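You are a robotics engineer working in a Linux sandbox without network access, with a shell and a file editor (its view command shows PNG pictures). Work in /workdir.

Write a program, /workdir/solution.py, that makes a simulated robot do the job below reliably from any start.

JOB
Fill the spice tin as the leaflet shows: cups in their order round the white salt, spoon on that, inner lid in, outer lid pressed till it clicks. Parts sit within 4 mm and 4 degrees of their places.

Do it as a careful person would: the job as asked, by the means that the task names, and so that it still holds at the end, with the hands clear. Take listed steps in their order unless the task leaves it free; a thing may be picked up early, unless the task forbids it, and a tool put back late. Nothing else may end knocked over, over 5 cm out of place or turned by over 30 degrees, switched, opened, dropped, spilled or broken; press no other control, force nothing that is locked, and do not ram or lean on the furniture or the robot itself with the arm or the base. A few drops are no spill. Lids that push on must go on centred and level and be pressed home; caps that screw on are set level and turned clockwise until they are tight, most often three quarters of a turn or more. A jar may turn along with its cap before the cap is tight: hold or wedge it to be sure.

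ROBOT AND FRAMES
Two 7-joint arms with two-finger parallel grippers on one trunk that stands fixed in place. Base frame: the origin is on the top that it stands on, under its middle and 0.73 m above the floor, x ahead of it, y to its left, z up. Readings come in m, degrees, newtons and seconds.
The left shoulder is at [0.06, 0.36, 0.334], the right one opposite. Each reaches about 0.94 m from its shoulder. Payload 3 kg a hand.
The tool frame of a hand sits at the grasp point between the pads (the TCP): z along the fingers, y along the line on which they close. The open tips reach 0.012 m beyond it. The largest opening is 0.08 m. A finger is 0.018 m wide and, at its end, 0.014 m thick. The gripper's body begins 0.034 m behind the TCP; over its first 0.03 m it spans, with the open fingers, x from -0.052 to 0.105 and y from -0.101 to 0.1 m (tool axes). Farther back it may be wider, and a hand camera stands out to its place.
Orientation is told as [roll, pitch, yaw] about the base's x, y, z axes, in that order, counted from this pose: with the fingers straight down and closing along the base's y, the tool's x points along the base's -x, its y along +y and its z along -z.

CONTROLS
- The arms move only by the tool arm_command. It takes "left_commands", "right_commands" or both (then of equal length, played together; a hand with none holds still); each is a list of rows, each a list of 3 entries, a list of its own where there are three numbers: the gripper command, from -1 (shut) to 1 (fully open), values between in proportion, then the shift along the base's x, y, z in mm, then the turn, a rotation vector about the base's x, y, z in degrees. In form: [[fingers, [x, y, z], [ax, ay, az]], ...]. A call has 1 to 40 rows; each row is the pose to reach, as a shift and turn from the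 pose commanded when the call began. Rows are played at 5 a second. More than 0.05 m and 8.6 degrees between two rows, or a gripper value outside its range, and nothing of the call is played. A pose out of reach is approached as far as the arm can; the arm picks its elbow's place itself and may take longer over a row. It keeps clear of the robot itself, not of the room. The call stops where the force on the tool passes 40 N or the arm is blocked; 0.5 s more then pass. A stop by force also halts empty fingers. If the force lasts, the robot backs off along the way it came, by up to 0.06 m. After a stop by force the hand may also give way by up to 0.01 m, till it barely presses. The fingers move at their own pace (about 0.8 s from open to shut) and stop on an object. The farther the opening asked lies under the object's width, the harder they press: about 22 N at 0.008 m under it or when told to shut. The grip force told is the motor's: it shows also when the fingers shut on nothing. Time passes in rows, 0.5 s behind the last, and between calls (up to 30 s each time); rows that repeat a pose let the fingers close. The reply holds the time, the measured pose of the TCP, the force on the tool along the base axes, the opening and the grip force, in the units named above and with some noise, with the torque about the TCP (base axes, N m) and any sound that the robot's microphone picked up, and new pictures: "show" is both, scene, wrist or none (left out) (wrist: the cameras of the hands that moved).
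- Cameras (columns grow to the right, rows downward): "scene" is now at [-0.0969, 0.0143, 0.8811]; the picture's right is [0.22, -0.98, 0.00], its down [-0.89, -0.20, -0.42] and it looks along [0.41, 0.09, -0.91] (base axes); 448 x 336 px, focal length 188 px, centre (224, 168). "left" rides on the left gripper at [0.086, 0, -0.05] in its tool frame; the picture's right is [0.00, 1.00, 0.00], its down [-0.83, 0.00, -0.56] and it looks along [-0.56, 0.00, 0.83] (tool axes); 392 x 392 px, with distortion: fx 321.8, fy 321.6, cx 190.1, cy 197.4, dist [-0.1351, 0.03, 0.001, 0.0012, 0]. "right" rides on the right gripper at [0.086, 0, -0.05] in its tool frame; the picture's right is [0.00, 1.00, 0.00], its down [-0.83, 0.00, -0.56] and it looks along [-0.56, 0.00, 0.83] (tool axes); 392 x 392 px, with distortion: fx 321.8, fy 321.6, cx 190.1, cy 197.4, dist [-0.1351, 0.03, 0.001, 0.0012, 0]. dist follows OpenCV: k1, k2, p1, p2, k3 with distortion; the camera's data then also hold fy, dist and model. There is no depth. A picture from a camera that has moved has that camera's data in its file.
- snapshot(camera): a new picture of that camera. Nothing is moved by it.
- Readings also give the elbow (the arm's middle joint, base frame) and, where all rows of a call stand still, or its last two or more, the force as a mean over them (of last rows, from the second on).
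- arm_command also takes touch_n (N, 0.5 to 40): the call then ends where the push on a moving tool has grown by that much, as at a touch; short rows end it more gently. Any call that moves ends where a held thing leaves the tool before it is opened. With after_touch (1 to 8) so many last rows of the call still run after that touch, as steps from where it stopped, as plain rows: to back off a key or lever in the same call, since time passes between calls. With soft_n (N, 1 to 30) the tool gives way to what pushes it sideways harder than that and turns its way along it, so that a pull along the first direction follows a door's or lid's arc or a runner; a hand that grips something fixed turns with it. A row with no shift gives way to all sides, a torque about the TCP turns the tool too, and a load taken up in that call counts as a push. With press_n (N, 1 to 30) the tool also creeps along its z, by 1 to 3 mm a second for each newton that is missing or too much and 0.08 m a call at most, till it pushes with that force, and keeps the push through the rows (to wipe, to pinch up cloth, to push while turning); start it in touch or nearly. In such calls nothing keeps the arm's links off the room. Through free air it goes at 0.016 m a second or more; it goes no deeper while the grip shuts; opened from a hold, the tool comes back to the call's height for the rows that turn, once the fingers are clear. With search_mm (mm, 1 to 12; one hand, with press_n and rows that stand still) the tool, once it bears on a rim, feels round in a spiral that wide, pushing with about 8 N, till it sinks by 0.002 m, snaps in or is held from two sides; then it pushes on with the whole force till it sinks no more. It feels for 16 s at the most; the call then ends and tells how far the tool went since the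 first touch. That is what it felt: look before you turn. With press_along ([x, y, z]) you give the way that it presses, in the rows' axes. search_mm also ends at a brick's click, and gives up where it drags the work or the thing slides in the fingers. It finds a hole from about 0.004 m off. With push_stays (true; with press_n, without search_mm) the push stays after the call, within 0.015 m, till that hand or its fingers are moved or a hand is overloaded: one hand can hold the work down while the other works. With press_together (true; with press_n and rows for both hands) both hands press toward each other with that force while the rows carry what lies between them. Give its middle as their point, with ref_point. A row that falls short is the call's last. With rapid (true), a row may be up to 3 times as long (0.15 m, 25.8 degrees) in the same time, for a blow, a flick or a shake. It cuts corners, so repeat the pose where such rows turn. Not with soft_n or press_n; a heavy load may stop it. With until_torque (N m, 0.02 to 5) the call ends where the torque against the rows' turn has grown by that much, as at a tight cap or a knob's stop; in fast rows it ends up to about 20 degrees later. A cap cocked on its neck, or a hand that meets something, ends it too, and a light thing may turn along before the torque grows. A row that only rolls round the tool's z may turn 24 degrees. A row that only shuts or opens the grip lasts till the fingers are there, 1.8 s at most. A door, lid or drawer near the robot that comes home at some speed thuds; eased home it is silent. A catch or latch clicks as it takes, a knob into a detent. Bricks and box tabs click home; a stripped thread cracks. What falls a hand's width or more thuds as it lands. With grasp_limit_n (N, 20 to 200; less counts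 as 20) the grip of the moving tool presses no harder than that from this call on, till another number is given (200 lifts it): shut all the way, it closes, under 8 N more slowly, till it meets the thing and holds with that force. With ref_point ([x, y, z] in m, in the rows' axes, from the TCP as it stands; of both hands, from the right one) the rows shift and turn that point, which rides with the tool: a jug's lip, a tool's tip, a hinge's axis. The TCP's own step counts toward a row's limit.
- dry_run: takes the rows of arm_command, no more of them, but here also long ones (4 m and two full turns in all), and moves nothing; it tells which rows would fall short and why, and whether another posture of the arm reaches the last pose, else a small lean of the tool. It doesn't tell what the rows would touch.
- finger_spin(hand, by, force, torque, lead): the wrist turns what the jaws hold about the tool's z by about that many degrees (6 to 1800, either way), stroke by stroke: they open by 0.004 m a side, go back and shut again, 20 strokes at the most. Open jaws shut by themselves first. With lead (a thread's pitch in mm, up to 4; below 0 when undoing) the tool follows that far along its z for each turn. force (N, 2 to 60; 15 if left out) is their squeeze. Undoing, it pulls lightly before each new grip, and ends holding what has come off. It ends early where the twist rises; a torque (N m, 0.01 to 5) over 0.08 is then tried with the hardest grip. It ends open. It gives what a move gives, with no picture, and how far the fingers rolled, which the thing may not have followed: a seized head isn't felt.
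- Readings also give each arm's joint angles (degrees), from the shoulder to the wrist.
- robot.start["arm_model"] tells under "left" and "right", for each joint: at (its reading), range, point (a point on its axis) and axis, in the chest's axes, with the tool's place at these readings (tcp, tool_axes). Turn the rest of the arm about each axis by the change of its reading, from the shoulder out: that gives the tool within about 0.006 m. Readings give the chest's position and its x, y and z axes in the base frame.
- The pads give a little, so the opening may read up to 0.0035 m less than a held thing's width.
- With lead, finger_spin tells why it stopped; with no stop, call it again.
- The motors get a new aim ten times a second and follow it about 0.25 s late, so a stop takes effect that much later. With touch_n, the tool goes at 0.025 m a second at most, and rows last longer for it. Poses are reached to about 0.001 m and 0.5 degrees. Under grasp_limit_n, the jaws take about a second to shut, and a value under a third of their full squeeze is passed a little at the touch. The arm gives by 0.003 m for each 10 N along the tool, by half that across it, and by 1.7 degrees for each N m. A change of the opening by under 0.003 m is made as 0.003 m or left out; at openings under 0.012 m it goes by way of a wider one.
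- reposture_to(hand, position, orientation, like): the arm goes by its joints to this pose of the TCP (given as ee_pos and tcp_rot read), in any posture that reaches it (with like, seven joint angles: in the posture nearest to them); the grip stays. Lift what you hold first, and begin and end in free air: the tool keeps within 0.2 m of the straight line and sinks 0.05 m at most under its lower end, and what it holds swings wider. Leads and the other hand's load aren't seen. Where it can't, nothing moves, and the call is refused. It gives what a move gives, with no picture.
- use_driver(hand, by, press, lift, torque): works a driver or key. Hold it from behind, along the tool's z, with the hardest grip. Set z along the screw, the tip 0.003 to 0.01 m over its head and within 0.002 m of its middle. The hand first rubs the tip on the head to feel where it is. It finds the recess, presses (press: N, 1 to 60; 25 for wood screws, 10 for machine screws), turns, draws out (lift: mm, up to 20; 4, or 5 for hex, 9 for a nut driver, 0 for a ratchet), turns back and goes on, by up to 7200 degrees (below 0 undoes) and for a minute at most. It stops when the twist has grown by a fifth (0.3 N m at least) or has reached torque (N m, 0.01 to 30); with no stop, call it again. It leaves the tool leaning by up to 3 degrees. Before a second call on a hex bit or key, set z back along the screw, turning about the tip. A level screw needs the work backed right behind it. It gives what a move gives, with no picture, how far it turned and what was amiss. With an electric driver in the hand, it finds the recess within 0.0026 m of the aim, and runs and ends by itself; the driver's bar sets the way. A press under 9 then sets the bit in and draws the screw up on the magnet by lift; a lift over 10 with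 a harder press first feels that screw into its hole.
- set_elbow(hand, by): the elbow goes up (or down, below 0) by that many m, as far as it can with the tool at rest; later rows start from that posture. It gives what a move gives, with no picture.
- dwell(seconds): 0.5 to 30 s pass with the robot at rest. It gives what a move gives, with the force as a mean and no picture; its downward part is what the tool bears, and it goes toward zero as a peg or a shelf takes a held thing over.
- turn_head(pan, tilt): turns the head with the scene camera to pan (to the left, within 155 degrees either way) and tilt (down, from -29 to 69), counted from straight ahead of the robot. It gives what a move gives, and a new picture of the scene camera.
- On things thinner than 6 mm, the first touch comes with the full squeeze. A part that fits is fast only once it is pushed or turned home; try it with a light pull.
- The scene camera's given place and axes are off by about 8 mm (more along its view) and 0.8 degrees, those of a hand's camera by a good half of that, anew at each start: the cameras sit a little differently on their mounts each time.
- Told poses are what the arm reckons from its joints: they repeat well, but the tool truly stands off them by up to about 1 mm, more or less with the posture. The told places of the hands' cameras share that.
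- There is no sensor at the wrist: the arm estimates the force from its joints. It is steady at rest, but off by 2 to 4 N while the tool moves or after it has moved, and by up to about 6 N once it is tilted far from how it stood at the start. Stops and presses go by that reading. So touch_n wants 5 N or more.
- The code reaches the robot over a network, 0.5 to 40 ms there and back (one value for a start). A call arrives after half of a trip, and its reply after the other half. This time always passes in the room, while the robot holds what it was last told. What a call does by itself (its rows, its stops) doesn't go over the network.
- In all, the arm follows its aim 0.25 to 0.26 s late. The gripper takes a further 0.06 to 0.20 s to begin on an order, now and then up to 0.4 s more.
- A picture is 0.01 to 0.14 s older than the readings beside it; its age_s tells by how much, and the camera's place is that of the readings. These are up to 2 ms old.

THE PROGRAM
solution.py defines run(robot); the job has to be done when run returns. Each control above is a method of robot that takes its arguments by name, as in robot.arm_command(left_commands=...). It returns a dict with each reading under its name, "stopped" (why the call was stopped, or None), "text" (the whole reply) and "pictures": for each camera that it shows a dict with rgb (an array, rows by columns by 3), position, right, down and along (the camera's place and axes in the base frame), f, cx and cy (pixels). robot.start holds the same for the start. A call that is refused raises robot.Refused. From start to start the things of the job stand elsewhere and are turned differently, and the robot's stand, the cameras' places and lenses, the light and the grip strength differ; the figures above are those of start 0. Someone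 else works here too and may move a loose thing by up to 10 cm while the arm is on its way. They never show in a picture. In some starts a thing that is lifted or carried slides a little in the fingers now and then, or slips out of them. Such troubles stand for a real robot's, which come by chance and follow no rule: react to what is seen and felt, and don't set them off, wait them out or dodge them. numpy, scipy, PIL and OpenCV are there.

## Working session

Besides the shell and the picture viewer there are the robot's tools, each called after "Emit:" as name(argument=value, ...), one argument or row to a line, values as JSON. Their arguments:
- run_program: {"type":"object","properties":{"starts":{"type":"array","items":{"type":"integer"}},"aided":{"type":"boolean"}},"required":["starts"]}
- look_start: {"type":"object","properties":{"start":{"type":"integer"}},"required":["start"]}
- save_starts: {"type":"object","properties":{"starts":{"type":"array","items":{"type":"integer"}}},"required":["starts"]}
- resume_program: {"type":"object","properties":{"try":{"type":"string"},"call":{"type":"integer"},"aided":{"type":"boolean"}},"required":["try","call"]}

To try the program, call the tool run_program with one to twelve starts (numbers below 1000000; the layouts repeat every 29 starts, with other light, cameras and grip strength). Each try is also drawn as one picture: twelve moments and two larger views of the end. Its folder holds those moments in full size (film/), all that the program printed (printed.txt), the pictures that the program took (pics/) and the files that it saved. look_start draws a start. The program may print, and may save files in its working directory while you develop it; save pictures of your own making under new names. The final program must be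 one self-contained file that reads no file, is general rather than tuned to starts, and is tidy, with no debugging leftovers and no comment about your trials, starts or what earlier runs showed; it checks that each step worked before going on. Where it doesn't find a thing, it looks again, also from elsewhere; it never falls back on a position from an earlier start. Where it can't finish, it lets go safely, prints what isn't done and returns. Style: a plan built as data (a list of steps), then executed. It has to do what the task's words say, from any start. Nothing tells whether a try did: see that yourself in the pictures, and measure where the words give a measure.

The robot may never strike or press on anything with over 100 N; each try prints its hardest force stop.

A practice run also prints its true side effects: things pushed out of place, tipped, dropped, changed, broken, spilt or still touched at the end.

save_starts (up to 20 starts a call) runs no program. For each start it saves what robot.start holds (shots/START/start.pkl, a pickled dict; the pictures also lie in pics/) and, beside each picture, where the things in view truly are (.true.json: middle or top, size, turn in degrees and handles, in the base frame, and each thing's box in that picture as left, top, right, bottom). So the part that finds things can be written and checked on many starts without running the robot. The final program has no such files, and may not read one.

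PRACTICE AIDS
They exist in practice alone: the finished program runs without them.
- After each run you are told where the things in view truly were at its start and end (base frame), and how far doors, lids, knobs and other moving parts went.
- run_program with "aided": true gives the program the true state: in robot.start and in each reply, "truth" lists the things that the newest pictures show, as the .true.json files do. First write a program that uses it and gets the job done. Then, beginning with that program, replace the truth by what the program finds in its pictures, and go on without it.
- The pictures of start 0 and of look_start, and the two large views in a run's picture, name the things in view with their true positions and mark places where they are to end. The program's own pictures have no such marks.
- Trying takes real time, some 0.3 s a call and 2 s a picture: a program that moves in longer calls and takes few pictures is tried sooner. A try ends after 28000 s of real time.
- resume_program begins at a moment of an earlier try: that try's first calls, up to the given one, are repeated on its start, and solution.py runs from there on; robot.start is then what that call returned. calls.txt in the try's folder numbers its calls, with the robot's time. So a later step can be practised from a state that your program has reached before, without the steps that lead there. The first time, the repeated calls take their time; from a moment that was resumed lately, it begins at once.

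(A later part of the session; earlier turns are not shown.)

```bash
cd /workdir && ls && cat mk.sh && wc -l src/* && cat src/0_head.py src/a_motion.py
```

```text
aided.py
clean.py
d2.py
dbg.py
dev.py
dv.py
e5.py
e6.py
ed.py
exp1.py
exp2.py
exp3.py
exp4.py
head.py
kin.py
lg.sh
lib0.py
mk.sh
mont.py
off.py
p1.py
p2.py
p3.py
p4.py
p5.py
p6.py
p7.py
p8.py
pics
rep.py
runs
shots
solution.py
sp.sh
spy.py
src
src_v1
src_v2
src_v3
start0
strip.py
t1.py
t2.py
t3.py
t4.py
t5.py
t6.py
t7.py
tab.py
tab2.py
v1.py
v10.py
v11.py
v12.py
v13.py
v14.py
v15.py
v16.py
v17.py
v18.py
v19.py
v2.py
v20.py
v21.py
v3.py
v30.py
v4.py
v5.py
v6.py
v7.py
v8.py
v9.py
#!/bin/bash
cat src/0_head.py src/a_motion.py src/c_plan.py src/b_vision.py src/d_table.py src/e_job.py > solution.py
cp solution.py clean.py
if [ "$1" != "" ]; then cat spy.py $1 >> solution.py; fi
python3 -m pyflakes solution.py 2>/dev/null; python3 -c "import ast;ast.parse(open('solution.py').read())"
   61 src/0_head.py
  253 src/a_motion.py
  182 src/b_vision.py
  140 src/c_plan.py
  198 src/d_table.py
  385 src/e_job.py
 1219 total
"""Fills the spice tin: seven cups, the spoon, the inner lid and the outer lid.

Lengths are in metres and angles in degrees, in the base frame. Things are found by their rims in the pictures of
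the hand cameras. A part that can't be taken from straight above is first set down where it can.
"""
from collections import Counter, namedtuple
from contextlib import contextmanager, suppress
from copy import copy
from itertools import cycle, product

import cv2
import numpy as np
from scipy.ndimage import gaussian_filter1d, maximum_filter
from scipy.optimize import least_squares, linear_sum_assignment
from scipy.spatial.transform import Rotation

UP = np.array([0.0, 0.0, 1.0])

# The leaflet: the bearing of each cup from the salt, and where the spoon's bowl points.
CUP_BEARINGS = {"salt": None, "turmeric": 0, "nigella": -60, "chilli": -120, "fennel": 180, "rock salt": 120, "cumin": 60}
CUP_CIRCLE = 0.0565
SPOON_BEARING = 90
SPOON_LEAD = 0.0012  # The spoon goes this far towards its bowl, so that the fingers have room in the salt's cup.

# How far a part may sit from its place, and the share of that which passes after no, one, two or more corrections.
TOLERANCE, TURN_TOLERANCE = 0.004, 4
TOLERANCE_SHARES = (0.75, 0.8, 0.88, 0.95)

# How the spices look beside the teal board: the shares of red and of green, and the brightness.
TEAL = np.array([65, 100, 98], np.float32)
SPICE_COLOURS = {"salt": (0.345, 0.34, 1.65), "turmeric": (0.575, 0.39, 0.95), "nigella": (0.35, 0.33, 0.27),
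                 "chilli": (0.68, 0.195, 0.72), "fennel": (0.375, 0.435, 0.9), "rock salt": (0.42, 0.30, 1.55),
                 "cumin": (0.50, 0.33, 0.6)}

BOARD_TOP = 0.012
BOARD_HALF = np.array([0.19, 0.39])
LEAFLET_SLOPE, LEAFLET_HALF_WIDTH = 1.39, 0.24
SHOULDER_ROOM = 0.33
PEDESTAL_ROOM = 0.105  # Flat things can lie under the bulge of an arm's pedestal, up to this far from its axis.
TRAVEL_HEIGHT = 0.17
HOVER = 0.085
SPARE_TRIES = 8

# Where the left hand looks over the table (its spot, with y counted from the board's middle, its yaw and its lean),
# and how that tour is shifted for further looks.
TOUR = [((0.40, 0.40, 0.29), 0, 40), ((0.40, 0.27, 0.29), 0, 40), ((0.40, 0.14, 0.29), 0, 40),
        ((0.40, 0.01, 0.29), 0, 40), ((0.41, -0.05, 0.29), -70, 0), ((0.29, -0.07, 0.29), -95, 0)]
TOUR_SHIFTS = [(0.0, 0.0, 0.0), (0.03, -0.05, 0.04), (-0.02, 0.05, 0.03)]
# How a hand looks at the tin's rim to calibrate its camera: swing, distance, lean and shift aside.
TIN_VIEWS = [(-70, 0.10, 0, 0.0), (-35, 0.17, 10, 0.02), (0, 0.07, 25, 0.0), (0, 0.17, 10, -0.03),
             (35, 0.13, 20, -0.03), (70, 0.12, 0, 0.02)]


class Trouble(Exception):
    """Something did not go as it should."""


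class Rethink(Trouble):
    """A part is seen well, but not as the move was planned for."""


# ---------------------------------------------------------------- poses and arms

def turn(vector):
    """Rotation matrix of a rotation vector."""
    return Rotation.from_rotvec(vector, degrees=True).as_matrix()


def heading(degrees):
    return np.array([np.cos(np.radians(degrees)), np.sin(np.radians(degrees)), 0.0])


def bearing(vector):
    return np.degrees(np.arctan2(vector[1], vector[0]))


def wrap(angle, about=0.0):
    return about + (angle - about + 180) % 360 - 180


def gap(a, b):
    """Level distance between two points."""
    return float(np.hypot(a[0] - b[0], a[1] - b[1]))


def at_height(point, z):
    return np.array([point[0], point[1], z])


def tilt(axis):
    return float(np.degrees(np.arccos(np.clip(axis[2], -1, 1))))


def lean_towards(direction, degrees):
    """Level rotation vector that tips the vertical towards a bearing."""
    return degrees * heading(direction + 90)


def lean_of(axis):
    """Level rotation vector that takes the vertical to an axis."""
    return lean_towards(bearing(axis), tilt(axis))


def spokes(count):
    angles = np.linspace(0, 2 * np.pi, count, endpoint=False)
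    return np.stack([np.cos(angles), np.sin(angles), 0 * angles], -1)


def grid(centre, half_x, half_y, step):
    xs, ys = np.meshgrid(np.arange(-half_x, half_x + 1e-9, step), np.arange(-half_y, half_y + 1e-9, step), indexing="ij")
    return centre + np.stack([xs, ys, 0 * xs], -1)


class Pose:
    """A tool pose: fingers down, turned by yaw about the vertical, then leaned."""

    def __init__(self, pos, yaw=0.0, lean=(0.0, 0.0, 0.0)):
        self.pos, self.yaw, self.lean = np.array(pos, float), float(yaw), np.array(lean, float)
        self.rot = turn(self.lean) @ turn(self.yaw * UP)
        self.axes = self.rot * [-1, 1, -1]

    @staticmethod
    def of(pos, rot, near_yaw):
        lean = lean_of(rot[:, 2])
        return Pose(pos, wrap(bearing((turn(lean).T @ rot)[:, 0]), near_yaw), lean)

    def at(self, pos):
        return Pose(pos, self.yaw, self.lean)

    def shifted(self, shift):
        return self.at(self.pos + shift)

    def backed(self, distance):
        return self.shifted(-distance * self.axes[:, 2])

    def swung(self, degrees):
        return Pose(self.pos, self.yaw + degrees, turn(degrees * UP) @ self.lean)

    def blend(self, other, share):
        yaw = self.yaw + share * (other.yaw - self.yaw)
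        first, last = self.swung(yaw - self.yaw), other.swung(yaw - other.yaw)
        return Pose(self.pos + share * (other.pos - self.pos), yaw, first.lean + share * (last.lean - first.lean))


class Arm:
    """One arm with its gripper and camera."""

    def __init__(self, robot, name):
        self.robot, self.name = robot, name
        start = robot.start
        model = start["arm_model"][name]
        self.shoulder, self.sense = np.add(start["chest position"], model["point"][0]), model["axis"][0][2]
        self.mount = np.zeros(6)
        self.held = None
        self.snaps = 0
        self.read(start)
        self.aim, self.width = self.pose, self.opening

    def read(self, reply):
        pos = np.array(reply[self.name + "_ee_pos"])
        rot = Rotation.from_euler("xyz", reply[self.name + "_tcp_rot"], degrees=True).as_matrix()
        self.pose = Pose.of(pos, rot, self.outward(pos))
        self.opening, self.joints = reply[self.name + "_opening"], reply[self.name + "_joint angles"]
        self.push = reply[self.name + "_force"][2]
        self.snaps += any(line.startswith("heard") and ("snap" in line or "click" in line)
                          for line in reply.get("text", "").splitlines())

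    def holds(self):
        return self.held is not None and self.held.grip.size[0] < self.opening < self.held.grip.size[1]

    def outward(self, point):
        return bearing(point - self.shoulder)

    def reach(self, point):
        return gap(point, self.shoulder)

    def suits(self, pose):
        """A quick guess at whether the arm can take a pose."""
        wrist = pose.backed(0.21).pos
        other = self.shoulder * [1, -1, 1]
        return (max(0.285, self.reach(pose.pos) - 0.03) < self.reach(wrist) < 0.77
                and min(gap(pose.pos, other), gap(wrist, other)) > 0.25 and abs(pose.yaw - self.outward(pose.pos)) < 100)

    def pushed_out(self, point, reach):
        return point + max(0, reach - self.reach(point)) * heading(self.outward(point))

    def gate(self, pose, height):
        """The way in to a pose: above the things and clear of the shoulder."""
        pos = self.pushed_out(pose.pos, SHOULDER_ROOM)
        return pose.at(at_height(pos, max(pos[2], height)))

    def route(self, start, goal, height=TRAVEL_HEIGHT):
        return [self.gate(start, height), self.gate(goal, height), goal]

    def path(self, stops, step, twist):
        """Poses through the stops, in short steps, bent round the arm's own shoulder."""
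        poses = []
        for start, stop in zip([self.aim, *stops], stops):
            least = min(self.reach(start.pos), self.reach(stop.pos), SHOULDER_ROOM)
            line = np.array([self.pushed_out(point, least) for point in np.linspace(start.pos, stop.pos, 41)])
            length = 40 * np.linalg.norm(np.diff(line, axis=0), axis=1).max()
            swing = abs(stop.yaw - start.yaw) + np.linalg.norm(stop.lean - start.swung(stop.yaw - start.yaw).lean)
            count = int(np.ceil(max(1, length / step, swing / twist)))
            blends = (start.blend(stop, k / count) for k in range(1, count + 1))
            poses += [pose.at(self.pushed_out(pose.pos, least)) for pose in blends]
        return poses

    def rows(self, poses):
        rows, last = [], np.zeros(3)
        fingers = float(np.clip(self.width / 0.04 - 1, -1, 1))
        for pose in poses:
            vector = Rotation.from_matrix(pose.rot @ self.aim.rot.T).as_rotvec(degrees=True)
            other = vector * (1 - 360 / max(np.linalg.norm(vector), 1e-6))
            last = min(vector, other, key=lambda v: np.linalg.norm(v - last))
            rows.append([fingers, (1000 * (pose.pos - self.aim.pos)).tolist(), last.tolist()])
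        return {self.name + "_commands": rows}

    def can_follow(self, stops):
        return "every row is in reach" in self.robot.dry_run(**self.rows(self.path(stops, 0.15, 45)[:40]))["text"]

    def play(self, poses, **options):
        """Plays the poses; returns why the arm stopped early, or None."""
        for first in range(0, len(poses), 40):
            part = poses[first:first + 40]
            reply = self.robot.arm_command(**self.rows(part), **options)
            self.read(reply)
            self.aim = part[-1]
            if reply["stopped"] or np.linalg.norm(self.aim.pos - self.pose.pos) > 0.002:
                self.aim = self.pose
            if reply["stopped"]:
                return reply["stopped"]
        return None

    def move(self, *stops):
        """Moves through free air."""
        why = self.play(self.path(stops, 0.022 if self.held else 0.03, 6))
        if not why and self.aim is self.pose and np.linalg.norm(stops[-1].pos - self.pose.pos) < 0.02:
            why = self.play(self.path(stops[-1:], 0.01, 3))
        if why or np.linalg.norm(stops[-1].pos - self.pose.pos) > 0.003:
            raise Trouble(f"the {self.name} arm did not get through: {why or 'the pose is out of reach'}")

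    def untwist(self):
        """Brings the empty arm into its plainest posture, high over where it stands."""
        yaw = self.outward(self.aim.pos)
        pose = self.gate(Pose(self.aim.pos, yaw), 0.2)
        like = [self.sense * yaw, self.joints[1], 0, self.joints[3], 0, abs(self.joints[5]), 0]
        with suppress(self.robot.Refused):
            self.read(self.robot.reposture_to(hand=self.name, position=pose.pos.tolist(), orientation=[0, 0, yaw], like=like))
            self.aim = self.pose

    def travel(self, goal):
        if abs(self.joints[4]) > 100:
            self.move(self.gate(self.aim, TRAVEL_HEIGHT))
            self.untwist()
        self.move(*self.route(self.aim, goal))

    def stand_over(self, point):
        """Goes high over a point and untwists the shoulder, which winds up as the arm goes to and fro."""
        yaw = self.outward(point)
        pose = self.gate(Pose(self.shoulder * [1, 1, 0] + min(self.reach(point), 0.6) * heading(yaw), yaw), 0.2)
        if np.linalg.norm(pose.pos - self.aim.pos) > 0.02:
            self.travel(pose)
        if abs(self.joints[2]) > 15:
            self.untwist()

    def feel(self, goal, step=0.002):
        """Moves slowly towards a pose; tells whether it touched something on the way."""
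        return self.play(self.path([goal], step, 2), touch_n=6) is not None

    def approach(self, goal, step=0.002):
        """Feels its way to a pose and tells whether it got there. A touch counts only if it is felt twice."""
        for _ in range(2):
            self.feel(goal, step)
            if np.linalg.norm(self.pose.pos - goal.pos) < 0.003:
                return True
        return False

    def nudges(self, goal):
        """Yields a pose to go down to, then, each time after lifting the hand a little, poses close round it."""
        yield goal
        for nudge in [*0.0012 * spokes(12)[::2], *0.0024 * spokes(12)[1::2]]:
            above, target = self.pose.pos[2] + 0.004, goal.shifted(nudge)
            self.move(self.aim.at(at_height(self.aim.pos, above)), target.at(at_height(target.pos, above)))
            yield target

    def press(self, force):
        """Pushes down, then takes the push back, so that the hand doesn't dip when it lets go."""
        self.play([self.aim] * 10, press_n=force, press_along=[0, 0, -1])
        for _ in range(4):
            if self.push > 6:
                self.play([self.aim.shifted(0.0002 * self.push * UP)] * 2)
                self.aim = self.pose

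    def set_jaws(self, width):
        """Opens or shuts the jaws, and waits till they stand still."""
        self.width = width
        for rows in (4, 1, 1, 1):
            before = self.opening
            self.play([self.aim] * rows)
            if rows == 1 and abs(self.opening - before) < 0.0004:
                break

    def look(self):
        return View(self.robot.snapshot(camera=self.name)["pictures"][self.name], self)

    def tour(self, poses):
        """Yields the views from those of the poses that the empty hand can go to."""
        self.width = 0.08
        for pose in poses:
            if self.can_follow(self.route(self.aim, pose)):
                self.travel(pose)
                yield self.look()
```

```bash
cd /workdir && cat src/c_plan.py src/e_job.py
```

```text
# ---------------------------------------------------------------- things and grips

def circle(radius, depth):
    return radius * spokes(96) - depth * UP


def polygon(corners):
    """Evenly spaced points round a closed chain of corners."""
    chain = np.array([*corners, corners[0]])
    way = np.cumsum([0, *np.linalg.norm(np.diff(chain, axis=0), axis=1)])
    return np.stack([np.interp(np.linspace(0, way[-1], 96, endpoint=False), way, column) for column in chain.T], -1)


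# Outline: (radius, depth under the top) of each step of a thing. Stretch: how far that is drawn out to both ends.
# Rim: points round the edge that shows in pictures, with the metal or wood on their left.
# Seat: height of its top over the tin's foot.
Shape = namedtuple("Shape", "height outline rim seat stretch", defaults=[None, 0.0])
BOARD = Shape(BOARD_TOP, [(0.0, 0.0)], polygon(np.sign(spokes(8)[1::2]) * [*BOARD_HALF, 0]))
TIN = Shape(0.070, [(0.0875, 0.0)], circle(0.087, 0.001))
CUP = Shape(0.038, [(0.027, 0.0)], circle(0.0269, 0.0017), 0.042)
MOUTH = CUP._replace(rim=circle(0.0248, 0.001)[::-1])  # Among other cups only the inner edge of a cup's rim is clear.
BOWL, BOWL_OFFSET = Shape(0.010, [(0.010, 0.0)], circle(0.01, 0.001)), 0.012
HANDLE = [(0.001, 0.004, -0.003), (-0.022, 0.004, -0.003), (-0.022, -0.004, -0.003), (0.001, -0.004, -0.003)]
SPOON = Shape(0.010, BOWL.outline, polygon([*(BOWL.rim[np.arange(-40, 41)] + [BOWL_OFFSET, 0, 0]), *HANDLE]),
              0.034, BOWL_OFFSET)
REST = Shape(0.008, [(0.007, 0.0)], None, None, 0.020)
INNER_LID = Shape(0.021, [(0.082, 0.018), (0.011, 0.0)], circle(0.082, 0.018), 0.063)
OUTER_LID = Shape(0.037, [(0.0915, 0.023), (0.016, 0.0)], circle(0.0909, 0.027), 0.098)

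# The motions that a fit may give to a thing.
SLIDE, SPIN, ROCK, FLOAT = (np.eye(6)[rows] for rows in ([0, 1], [0, 1, 5], [0, 1, 3, 4], [0, 1, 2]))


class Thing:
    """A thing: the middle of its top (None while it is not found), its axis and its turn about that."""

    def __init__(self, name, shape, top=None, axis=UP, yaw=0.0):
        self.name, self.shape = name, shape
        self.top, self.axis, self.yaw = top, axis, yaw

    def adopt(self, other):
        self.top, self.axis, self.yaw = (other.top, other.axis, other.yaw) if other else (None, UP, 0.0)

    def frame(self):
        return turn(lean_of(self.axis)) @ turn(self.yaw * UP)

    def rim(self):
        return self.top + self.shape.rim @ self.frame().T

    def leans(self):
        return tilt(self.axis) > 3

    def span(self):
        return self.shape.outline[0][0] + self.shape.stretch

    def foot(self):
        """Points round the thing's underside."""
        return self.top + (self.span() * spokes(24) - self.shape.height * UP) @ self.frame().T

    def distance(self, points):
        """How far each point stays from the thing."""
        local = (points - self.top) @ self.frame()
        radial = np.hypot(np.maximum(np.abs(local[:, 0]) - self.shape.stretch, 0), local[:, 1])
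        return np.min([np.maximum(radial - radius, local[:, 2] + depth) for radius, depth in self.shape.outline], axis=0)

    def rise(self, axis):
        """The height of the top over the lowest point, with such an axis."""
        return self.shape.height * axis[2] + self.shape.outline[0][0] * np.hypot(*axis[:2])

    def stances(self, floor, tilts=(0,)):
        """The thing at the origin, resting on a floor and tipped to all sides by these tilts."""
        axes = [turn(lean_towards(side, angle)) @ UP for angle in tilts for side in range(0, 360, 45 if angle else 360)]
        return [Thing(self.name, self.shape, (floor + self.rise(axis)) * UP, axis) for axis in axes]

    def shifted(self, shift):
        return Thing(self.name, self.shape, self.top + shift, self.axis, self.yaw)

    def moved(self, motion):
        """The thing shifted (mm), rocked on its floor about x and y, and turned about its axis."""
        axis = turn([motion[3], motion[4], 0]) @ self.axis
        top = self.top + 0.001 * motion[:3] + (self.rise(axis) - self.rise(self.axis)) * UP
        return Thing(self.name, self.shape, top, axis, self.yaw + motion[5])

    def freedom(self):
        return SPIN if self.shape.stretch else ROCK if tilt(self.axis) > 7.5 else SLIDE


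# Approach, hold, release: openings to ask for. Size: the openings that tell of a good hold.
# Depth: of the fingertips under the part's top. Along: of the grip from the spoon's middle, towards its bowl.
# Yaw: of the tool from the spoon, or half a turn more. Leans: of the tool from the part's axis.
Grip = namedtuple("Grip", "approach hold release size depth along yaw leans")
INSIDE_CUP = Grip(0.0, 0.022, 0.0125, (0.017, 0.0210), 0.0114, 0.0, None, [0])
ROUND_CUP = Grip(0.072, 0.0, 0.068, (0.048, 0.058), 0.016, 0.0, None, [0, -22, -11, 11, 22, 31, 38, 44, 50, 56, 62])
SPOON_HANDLE = Grip(0.025, 0.0, 0.0115, (0.004, 0.0095), 0.008, -0.0065, 0, [0])
SPOON_ENDS = Grip(0.06, 0.0, 0.056, (0.038, 0.047), 0.0085, 0.0, 90, [0, 10, 20, 27, 34, 41, 48])
INNER_KNOB = Grip(0.042, 0.0, 0.034, (0.017, 0.025), 0.0155, 0.0, None, [0, 10, 20, 28])
OUTER_KNOB = Grip(0.052, 0.0, 0.046, (0.025, 0.035), 0.0215, 0.0, None, [0, 10, 20, 28, 35, 42, 49])


def grasp_pose(thing, grip, yaw, lean):
    """The tool pose for a grip at about this yaw, leaned about the line on which the jaws close."""
    if grip.yaw is not None:
        yaw += wrap(2 * (thing.yaw + grip.yaw - yaw)) / 2
    tip = 0.012 * np.cos(np.radians(lean)) + 0.009 * abs(np.sin(np.radians(lean)))
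    rot = turn(lean_of(thing.axis)) @ Pose(thing.top, yaw, lean_towards(yaw, lean)).rot
    return Pose.of(thing.top + (tip - grip.depth) * thing.axis + grip.along * heading(thing.yaw), rot, yaw)


def carried(pose, thing, place, swing=0.0):
    """The tool pose that stands a thing, now held at a pose, upright at a place."""
    change = turn(swing * UP) @ turn(-lean_of(thing.axis))
    return Pose.of(place + change @ (pose.pos - thing.top), change @ pose.rot, pose.yaw + swing)


def lifted(pose):
    return pose.shifted(0.03 * UP).backed(0.03)


def block(xs, ys, zs):
    sides = [np.linspace(low, high, int((high - low) / 0.016) + 2) for low, high in (xs, ys, zs)]
    return np.stack(np.meshgrid(*sides), -1).reshape(-1, 3)


def finger_points(opening):
    """Points of both fingers, in the tool's axes."""
    half = opening / 2
    finger = np.vstack([block((-0.009, 0.009), (half, half + 0.0145), (-0.008, 0.012)),
                        block((-0.01, 0.01), (half, half + 0.02), (-0.02, -0.02)),
                        block((-0.011, 0.011), (half, half + 0.027), (-0.033, -0.033))])
    return np.vstack([finger, finger * [1, -1, 1]])


NO_POINTS = np.zeros((0, 3))
# The gripper's body, the box on its back, the camera and the wrist.
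HAND_POINTS = np.vstack([block((-0.024, 0.024), (-0.103, 0.103), (-0.066, -0.034)),
                         block((-0.053, -0.03), (-0.02, 0.02), (-0.08, -0.044)),
                         block((0.04, 0.106), (-0.018, 0.018), (-0.044, -0.044)),
                         block((-0.065, 0.065), (-0.103, 0.103), (-0.105, -0.105)),
                         block((-0.055, -0.055), (-0.055, 0.055), (-0.26, -0.12))])

# ---------------------------------------------------------------- the job

Step = namedtuple("Step", "parts grip rough_grip inspect press")
Move = namedtuple("Move", "arm grip yaw lean")
Hold = namedtuple("Hold", "part grip origin seen_at")


class Job:
    """The two arms at work on the table."""

    def __init__(self, robot):
        self.robot, self.table = robot, Table()
        self.left, self.right = self.arms = Arm(robot, "left"), Arm(robot, "right")
        self.tours = cycle(TOUR_SHIFTS)
        self.surveyed = False
        self.measured_by = None
        self.already_set_out = []
        self.clicked = False

    def done(self, part):
        return self.table.in_place(part) and (self.clicked or part is not self.table.outer_lid)

    # Looking round

    def park(self, arm):
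        board = self.table.board.top
        beside = -0.36 if board is None else min(-0.36, board[1] - 0.43)
        park = Pose([0.3, 0.7, 0.24], 45) if arm is self.left else Pose([0.62, beside, 0.29])
        if gap(arm.aim.pos, park.pos) > 0.01:
            arm.travel(park)

    def use(self, arm):
        self.park(self.right if arm is self.left else self.left)
        return arm

    def find_board(self):
        for arm in self.arms:
            self.park(arm)
        views = [View(self.robot.snapshot(camera="scene")["pictures"]["scene"])]
        for pan in (0, -35, 35):
            if self.table.find_board(views):
                return
            views.append(View(self.robot.turn_head(pan=pan, tilt=60)["pictures"]["scene"]))
        raise Trouble("the board was not found")

    def measure_tin(self, arm, tin):
        """Finds the tin's exact place as this arm reckons it, and how the arm's camera sits."""
        self.use(arm).stand_over(tin.top)
        poses = []
        for swing, distance, lean, aside in TIN_VIEWS:
            yaw = arm.outward(tin.top) + swing
            poses.append(Pose(tin.top + aside * heading(yaw + 90), yaw, lean_towards(yaw, lean)).backed(distance))
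        seen = calibrate(arm, list(arm.tour(poses)), tin)
        if seen:
            self.table.move_tin(seen)
        elif self.table.tin.top is None or not arm.mount.any():
            raise Trouble("the tin's rim was not seen well enough")
        self.measured_by = arm

    def look_into_tin(self, arm):
        """A view from straight above the tin."""
        top = self.table.tin.top
        poses = [Pose(top + 0.11 * UP + 0.035 * heading(yaw), yaw, lean_towards(yaw, 34))
                 for yaw in arm.outward(top) + np.array([0, -45, 45])]
        for view in arm.tour(pose for pose in poses if self.table.room([pose], finger_points(0.08)) > 0.01):
            return view
        raise Trouble("there is no way to look into the tin")

    def survey(self, step):
        """Finds the tin and the parts of this and later steps; for what it misses, it looks again from elsewhere."""
        table = self.table
        if table.board.top is None:
            self.find_board()
        for part in table.parts:
            if part in step.parts or not self.done(part):
                part.adopt(None)
        for _ in TOUR_SHIFTS:
            arm, middle = self.use(self.left), table.board.top * [0, 1, 0] + next(self.tours)
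            views = list(arm.tour(Pose(middle + spot, yaw, lean_towards(yaw, lean)) for spot, yaw, lean in TOUR))
            table.find_board(views)
            self.measure_tin(arm, table.find_tin(views))
            table.find_board(views)
            table.recognise(views, [self.look_into_tin(arm).into(table.tin)])
            if all(part.top is not None for part in table.parts):
                break
        self.surveyed, self.already_set_out = True, []

    def inspect(self, arm, parts):
        """Finds parts anew in the tin, measured from its rim in the same view."""
        table, known = self.table, copy(self.table.tin)
        view = self.look_into_tin(arm)
        seen = refine([view], [known])
        if seen is None or gap(seen.top, known.top) > 0.004:
            raise Trouble("the tin has moved")
        table.move_tin(seen)
        for part in parts:
            part.adopt(None)
        table.recognise([], [view.into(seen)])
        if gap(seen.top, known.top) < 0.0012:
            table.move_tin(known)
        for part in parts:
            if part.top is None:
                raise Trouble(f"the {part.name} is not to be seen in the tin")

    def confirm(self, arm, part):
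        """Corrects a part's place by a look from where the hand stands."""
        known = copy(part)
        part.adopt(self.table.sight([arm.look()], known))
        if part.top is None:
            raise Trouble(f"the {part.name} is not where it was")
        if np.linalg.norm(part.top - known.top) > 0.007 or part.leans() != known.leans():
            raise Rethink(f"the {part.name} lies otherwise than it seemed")

    # Choosing a move

    def moves(self, arm, part, grip, margin):
        """The ways to take a part that keep a margin to other things, the plainest first."""
        table, found = self.table, []
        outward = arm.outward(part.top)
        fingers = NO_POINTS if table.in_tin(part) else finger_points(max(grip.approach, grip.size[1]))
        yaws = outward + np.arange(-90, 91, 15) if grip.yaw is None else part.yaw + grip.yaw + np.array([0, 180])
        if table.by_wall(part):
            yaws = bearing(part.top - table.tin.top) + np.array([0, 180])
        for yaw in wrap(yaws, outward):
            for lean in grip.leans:
                pose = grasp_pose(part, grip, yaw, lean)
                if not arm.suits(pose):
                    continue
                room = table.room([pose, pose.backed(HOVER / 2), pose.backed(HOVER)], fingers, part)
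                if room >= margin:
                    cost = np.linalg.norm(pose.lean) + 0.08 * abs(yaw - outward) - 600 * min(room, 0.02)
                    found.append((cost, Move(arm, grip, yaw, lean)))
        return [move for _, move in sorted(found, key=lambda entry: entry[0])]

    def choose(self, arm, part, grip, margin, goal_for):
        """The first move that the arm can follow from taking the part to setting it down, and that last pose."""
        for move in self.moves(arm, part, grip, margin)[:16]:
            pose = grasp_pose(part, grip, move.yaw, move.lean)
            goal = goal_for(pose)
            if goal is None:
                continue
            self.use(arm).stand_over(part.top)
            closer = pose.shifted(-0.007 * heading(arm.outward(part.top)))
            stops = (arm.route(arm.aim, pose.backed(HOVER)) + [closer, lifted(pose)]
                     + arm.route(lifted(pose), goal.shifted(0.05 * UP)) + [goal, goal.backed(HOVER)])
            if arm.can_follow(stops):
                return move, goal
        return None, None

    def tin_goal(self, arm, part, pose):
        """The tool pose that sets a part, held at a pose, in its place."""
        place = self.table.place_of(part)
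        outward = arm.outward(place)
        slot = CUP_BEARINGS.get(part.name)
        if part.shape is SPOON:
            swings = [wrap(SPOON_BEARING - part.yaw + pose.yaw, outward) - pose.yaw]
            place = at_height((place + self.table.salt.top) / 2, place[2]) + SPOON_LEAD * heading(SPOON_BEARING)
        elif slot is not None:
            swings = sorted(wrap(np.array([slot, slot + 180]), outward) - pose.yaw, key=lambda s: abs(s + pose.yaw - outward))
        else:
            swings = outward - pose.yaw + np.array([0, -40, 40, -80, 80])
        goals = (carried(pose, part, place, swing) for swing in swings)
        return next((goal for goal in goals if arm.suits(goal) and self.table.room([goal], NO_POINTS, part) > 0), None)

    def free_goal(self, arm, step, part, margin, pose):
        """The tool pose that sets a part down on the board, at a spot from which it can go into the tin."""
        table, found = self.table, []
        others = [thing for thing in table.things() if thing is not part]
        for spot in grid(table.board.top, *(BOARD_HALF - part.span() - 0.02), 0.028).reshape(-1, 3):
            place = at_height(spot, BOARD_TOP + part.shape.height)
            free = min(gap(place, thing.top) - thing.span() for thing in others) - part.span()
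            if free < 0.02 or not 0.34 < arm.reach(place) < 0.6 or spot[0] > table.board.top[0] + 0.1:
                continue
            for swing in arm.outward(place) - pose.yaw + np.array([0, -45, 45, -85, 85]):
                goal = carried(pose, part, place, swing)
                if arm.suits(goal) and arm.suits(goal.backed(HOVER)):
                    room = table.room([goal, goal.backed(HOVER / 2)], finger_points(step.rough_grip.approach), part)
                    if room >= margin:
                        score = min(room, 0.02) + 0.3 * min(free, 0.06) - 0.02 * gap(place, part.top) - 0.00003 * abs(swing)
                        found.append((score, goal, Thing(part.name, part.shape, place, UP, part.yaw + swing)))
        for _, goal, moved in sorted(found, key=lambda entry: -entry[0])[:60]:
            if any(self.tin_goal(hand, moved, grasp_pose(moved, step.grip, move.yaw, move.lean))
                   for hand in self.arms for move in self.moves(hand, moved, step.grip, 0.004)):
                return goal
        return None

    # Taking and setting down

    def take(self, part, move):
        arm, grip = move.arm, move.grip
        self.table.corrections[part] += self.table.in_tin(part)
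        if self.measured_by is not arm:
            self.measure_tin(arm, self.table.tin)
            arm.stand_over(part.top)
        arm.width = min(grip.approach, grip.release) if self.table.in_tin(part) else grip.approach
        arm.travel(grasp_pose(part, *move[1:]).backed(HOVER))
        for distance, stride in ((max(0.04, 0.7 * part.span()), 0.005), (0, 0.002)):
            if not self.table.by_wall(part):
                self.confirm(arm, part)
            pose = grasp_pose(part, *move[1:]).backed(distance)
            targets = arm.nudges(pose) if self.table.in_tin(part) and not distance else [pose]
            if not any(arm.approach(target, stride) for target in targets):
                raise Trouble(f"the hand did not get to the {part.name}")
        arm.set_jaws(grip.hold)
        centred = pose.axes[:, :2] if grip is INSIDE_CUP else pose.axes[:, 1:2]
        part.top = part.top + centred @ centred.T @ (arm.pose.pos - pose.pos)
        pull = arm.pushed_out(part.top, PEDESTAL_ROOM + part.span()) - part.top
        origin = pose.shifted(pull)
        arm.held = Hold(part, grip, origin, arm.pose)
        self.check_hold(arm)
        if pull.any():
            arm.play(arm.path([arm.aim.shifted(0.003 * UP), origin.shifted(0.003 * UP)], 0.004, 2))
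        arm.move(arm.aim.shifted(0.015 * UP), lifted(origin))
        self.check_hold(arm)

    def check_hold(self, arm):
        """Checks that the part is still in the fingers, and moves it along with them."""
        part, before = arm.held.part, arm.held.seen_at
        if not arm.holds():
            raise Trouble(f"the {part.name} is not in the fingers")
        change = arm.pose.rot @ before.rot.T
        part.top, part.axis = arm.pose.pos + change @ (part.top - before.pos), change @ part.axis
        part.yaw = bearing(change @ heading(part.yaw))
        arm.held = arm.held._replace(seen_at=arm.pose)

    def carry(self, arm, goal):
        """Carries the held part to a pose, no higher than it has to go."""
        part = arm.held.part
        tips = np.vstack([finger_points(arm.opening), (part.foot() - arm.pose.pos) @ arm.pose.axes])
        for height in np.linspace(0.07, TRAVEL_HEIGHT, 11):
            route = arm.route(arm.aim, goal, height)
            if self.table.room(arm.path(route[:2], 0.02, 10)[1:], tips, part) > 0.008 + 0.15 * part.span():
                break
        arm.move(*route)
        self.check_hold(arm)

    def set_down(self, arm, goal):
        """Lowers the held part till it rests; tells how far above the goal that is."""
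        if arm.approach(goal.shifted(0.005 * UP)):
            arm.feel(goal.shifted(-0.006 * UP), 0.001)
        self.check_hold(arm)
        return arm.pose.pos[2] - goal.pos[2]

    def press_home(self, arm, snaps):
        """Presses the held lid down till more snaps than these have been heard."""
        for force in (12, 20, 30):
            arm.press(force)
            self.check_hold(arm)
            self.clicked = arm.snaps > snaps
            if self.clicked:
                return
        raise Trouble("the outer lid did not click")

    def let_go(self, arm):
        arm.set_jaws(arm.held.grip.release)
        arm.held = None
        clear = arm.aim.shifted(0.012 * UP)
        arm.play(arm.path([clear], 0.004, 2))
        arm.move(clear.backed(HOVER - 0.012))

    def set_out(self, arm, step, part, margin):
        """Moves a part to a free spot on the board; tells whether there was a way to."""
        grip = step.grip if self.table.in_tin(part) else step.rough_grip
        move, goal = self.choose(arm, part, grip, margin, lambda pose: self.free_goal(arm, step, part, margin, pose))
        if move is None:
            return False
        pose = grasp_pose(part, *move[1:])
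        place = goal.pos + goal.rot @ pose.rot.T @ (part.top - pose.pos)
        self.take(part, move)
        goal = carried(arm.pose, part, place, goal.yaw - arm.pose.yaw)
        self.carry(arm, goal.shifted(0.03 * UP))
        if self.set_down(arm, goal) > 0.02:
            raise Trouble(f"something is in the way of the {part.name}")
        self.let_go(arm)
        part.top, part.axis = place, UP
        self.already_set_out.append(part)
        self.confirm(arm, part)
        return True

    def put_in(self, arm, step, part):
        """Takes a part and sets it in its place; tells whether there was a way to."""
        table = self.table
        move, goal = self.choose(arm, part, step.grip, 0.0015, lambda pose: self.tin_goal(arm, part, pose))
        if move is None:
            return False
        self.take(part, move)
        place, snaps = table.place_of(part), arm.snaps
        self.carry(arm, goal.shifted((table.tin.top[2] + 0.016 + part.shape.height - place[2]) * UP))
        if step.inspect and not table.tin_stands(arm.look()):
            raise Trouble("the tin has moved")
        goal = self.tin_goal(arm, part, arm.pose)
        if goal is None:
            raise Trouble(f"the {part.name} lies askew in the fingers")
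        off_wall = 0.04 * (table.tin.top - place)
        arm.move(goal.at(at_height(goal.pos + off_wall, arm.aim.pos[2])))
        if not any(self.set_down(arm, target) < 0.0035 for target in arm.nudges(goal)):
            raise Trouble(f"the {part.name} does not go down into its place")
        if step.press:
            self.press_home(arm, snaps)
        self.let_go(arm)
        part.top, part.axis = place, UP
        if step.inspect:
            self.inspect(arm, list(filter(table.in_tin, step.parts)))
        else:
            self.confirm(arm, part)
            part.top = place
        return True

    def advance(self, step):
        """Moves the first part that has a clear way: with the left arm and with ample room, if that can be.

        A part goes to a free spot first if it leans, can't be taken from above, or is in the tin out of turn.
        """
        table = self.table
        undone = [part for part in step.parts if not self.done(part)]
        for arm, margin, part in product(self.arms, (0.012, 0.003), undone):
            if part.top is None or table.blocked(part) and not table.in_tin(part):
                continue
            ready = not part.leans() and not table.blocked(part)
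            if ready and self.put_in(arm, step, part):
                return
            helps = not ready or step.rough_grip is not step.grip and part not in self.already_set_out
            if helps and self.set_out(arm, step, part, margin):
                return
        raise Trouble(f"the {undone[0].name} " + ("was not found" if undone[0].top is None else "is out of reach"))

    def make_safe(self):
        """Puts back what is still held and takes the hands up."""
        for arm in self.arms:
            if arm.held:
                part, origin = arm.held.part, arm.held.origin
                if arm.holds() and gap(arm.pose.pos, origin.pos) > 0.01:
                    with self.reporting():
                        arm.move(*arm.route(arm.aim, lifted(origin)))
                        arm.feel(origin.shifted(0.01 * UP), 0.005)
                if arm.holds():
                    arm.feel(arm.aim.at(at_height(arm.aim.pos, 0.012)))
                part.adopt(None)
                self.let_go(arm)
            elif arm.aim.pos[2] < 0.15:
                arm.move(arm.aim.backed(HOVER / 2))

    @contextmanager
    def reporting(self):
        """Tells of a trouble and goes on; after it, the table has to be looked over again."""
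        try:
            yield
        except (Trouble, self.robot.Refused) as trouble:
            print("Trouble:", trouble)
            self.surveyed = self.surveyed and isinstance(trouble, Rethink)

    def execute(self, step):
        """Works at a step till it is done and checked; tells whether it is."""
        for _ in range(2 * len(step.parts) + SPARE_TRIES):
            with self.reporting():
                if not self.surveyed:
                    self.survey(step)
                if not all(map(self.done, step.parts)):
                    self.advance(step)
                if all(map(self.done, step.parts)):
                    return True
                continue
            with self.reporting():
                self.make_safe()
        return False


def build_plan(table):
    """The steps in their order. Within a step, a part that has no clear way waits for the others."""
    return [Step(table.cups, INSIDE_CUP, ROUND_CUP, inspect=True, press=False),
            Step([table.spoon], SPOON_HANDLE, SPOON_ENDS, inspect=True, press=False),
            Step([table.inner_lid], INNER_KNOB, INNER_KNOB, inspect=False, press=False),
            Step([table.outer_lid], OUTER_KNOB, OUTER_KNOB, inspect=False, press=True)]


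def run(robot):
    job = Job(robot)
    for step in build_plan(job.table):
        if not job.execute(step):
            break
    for arm in job.arms:
        with job.reporting():
            job.park(arm)
    undone = [part.name for part in job.table.parts if not job.done(part)]
    print("Not done: " + ", ".join(undone) if undone else "The tin is filled and closed.")
```

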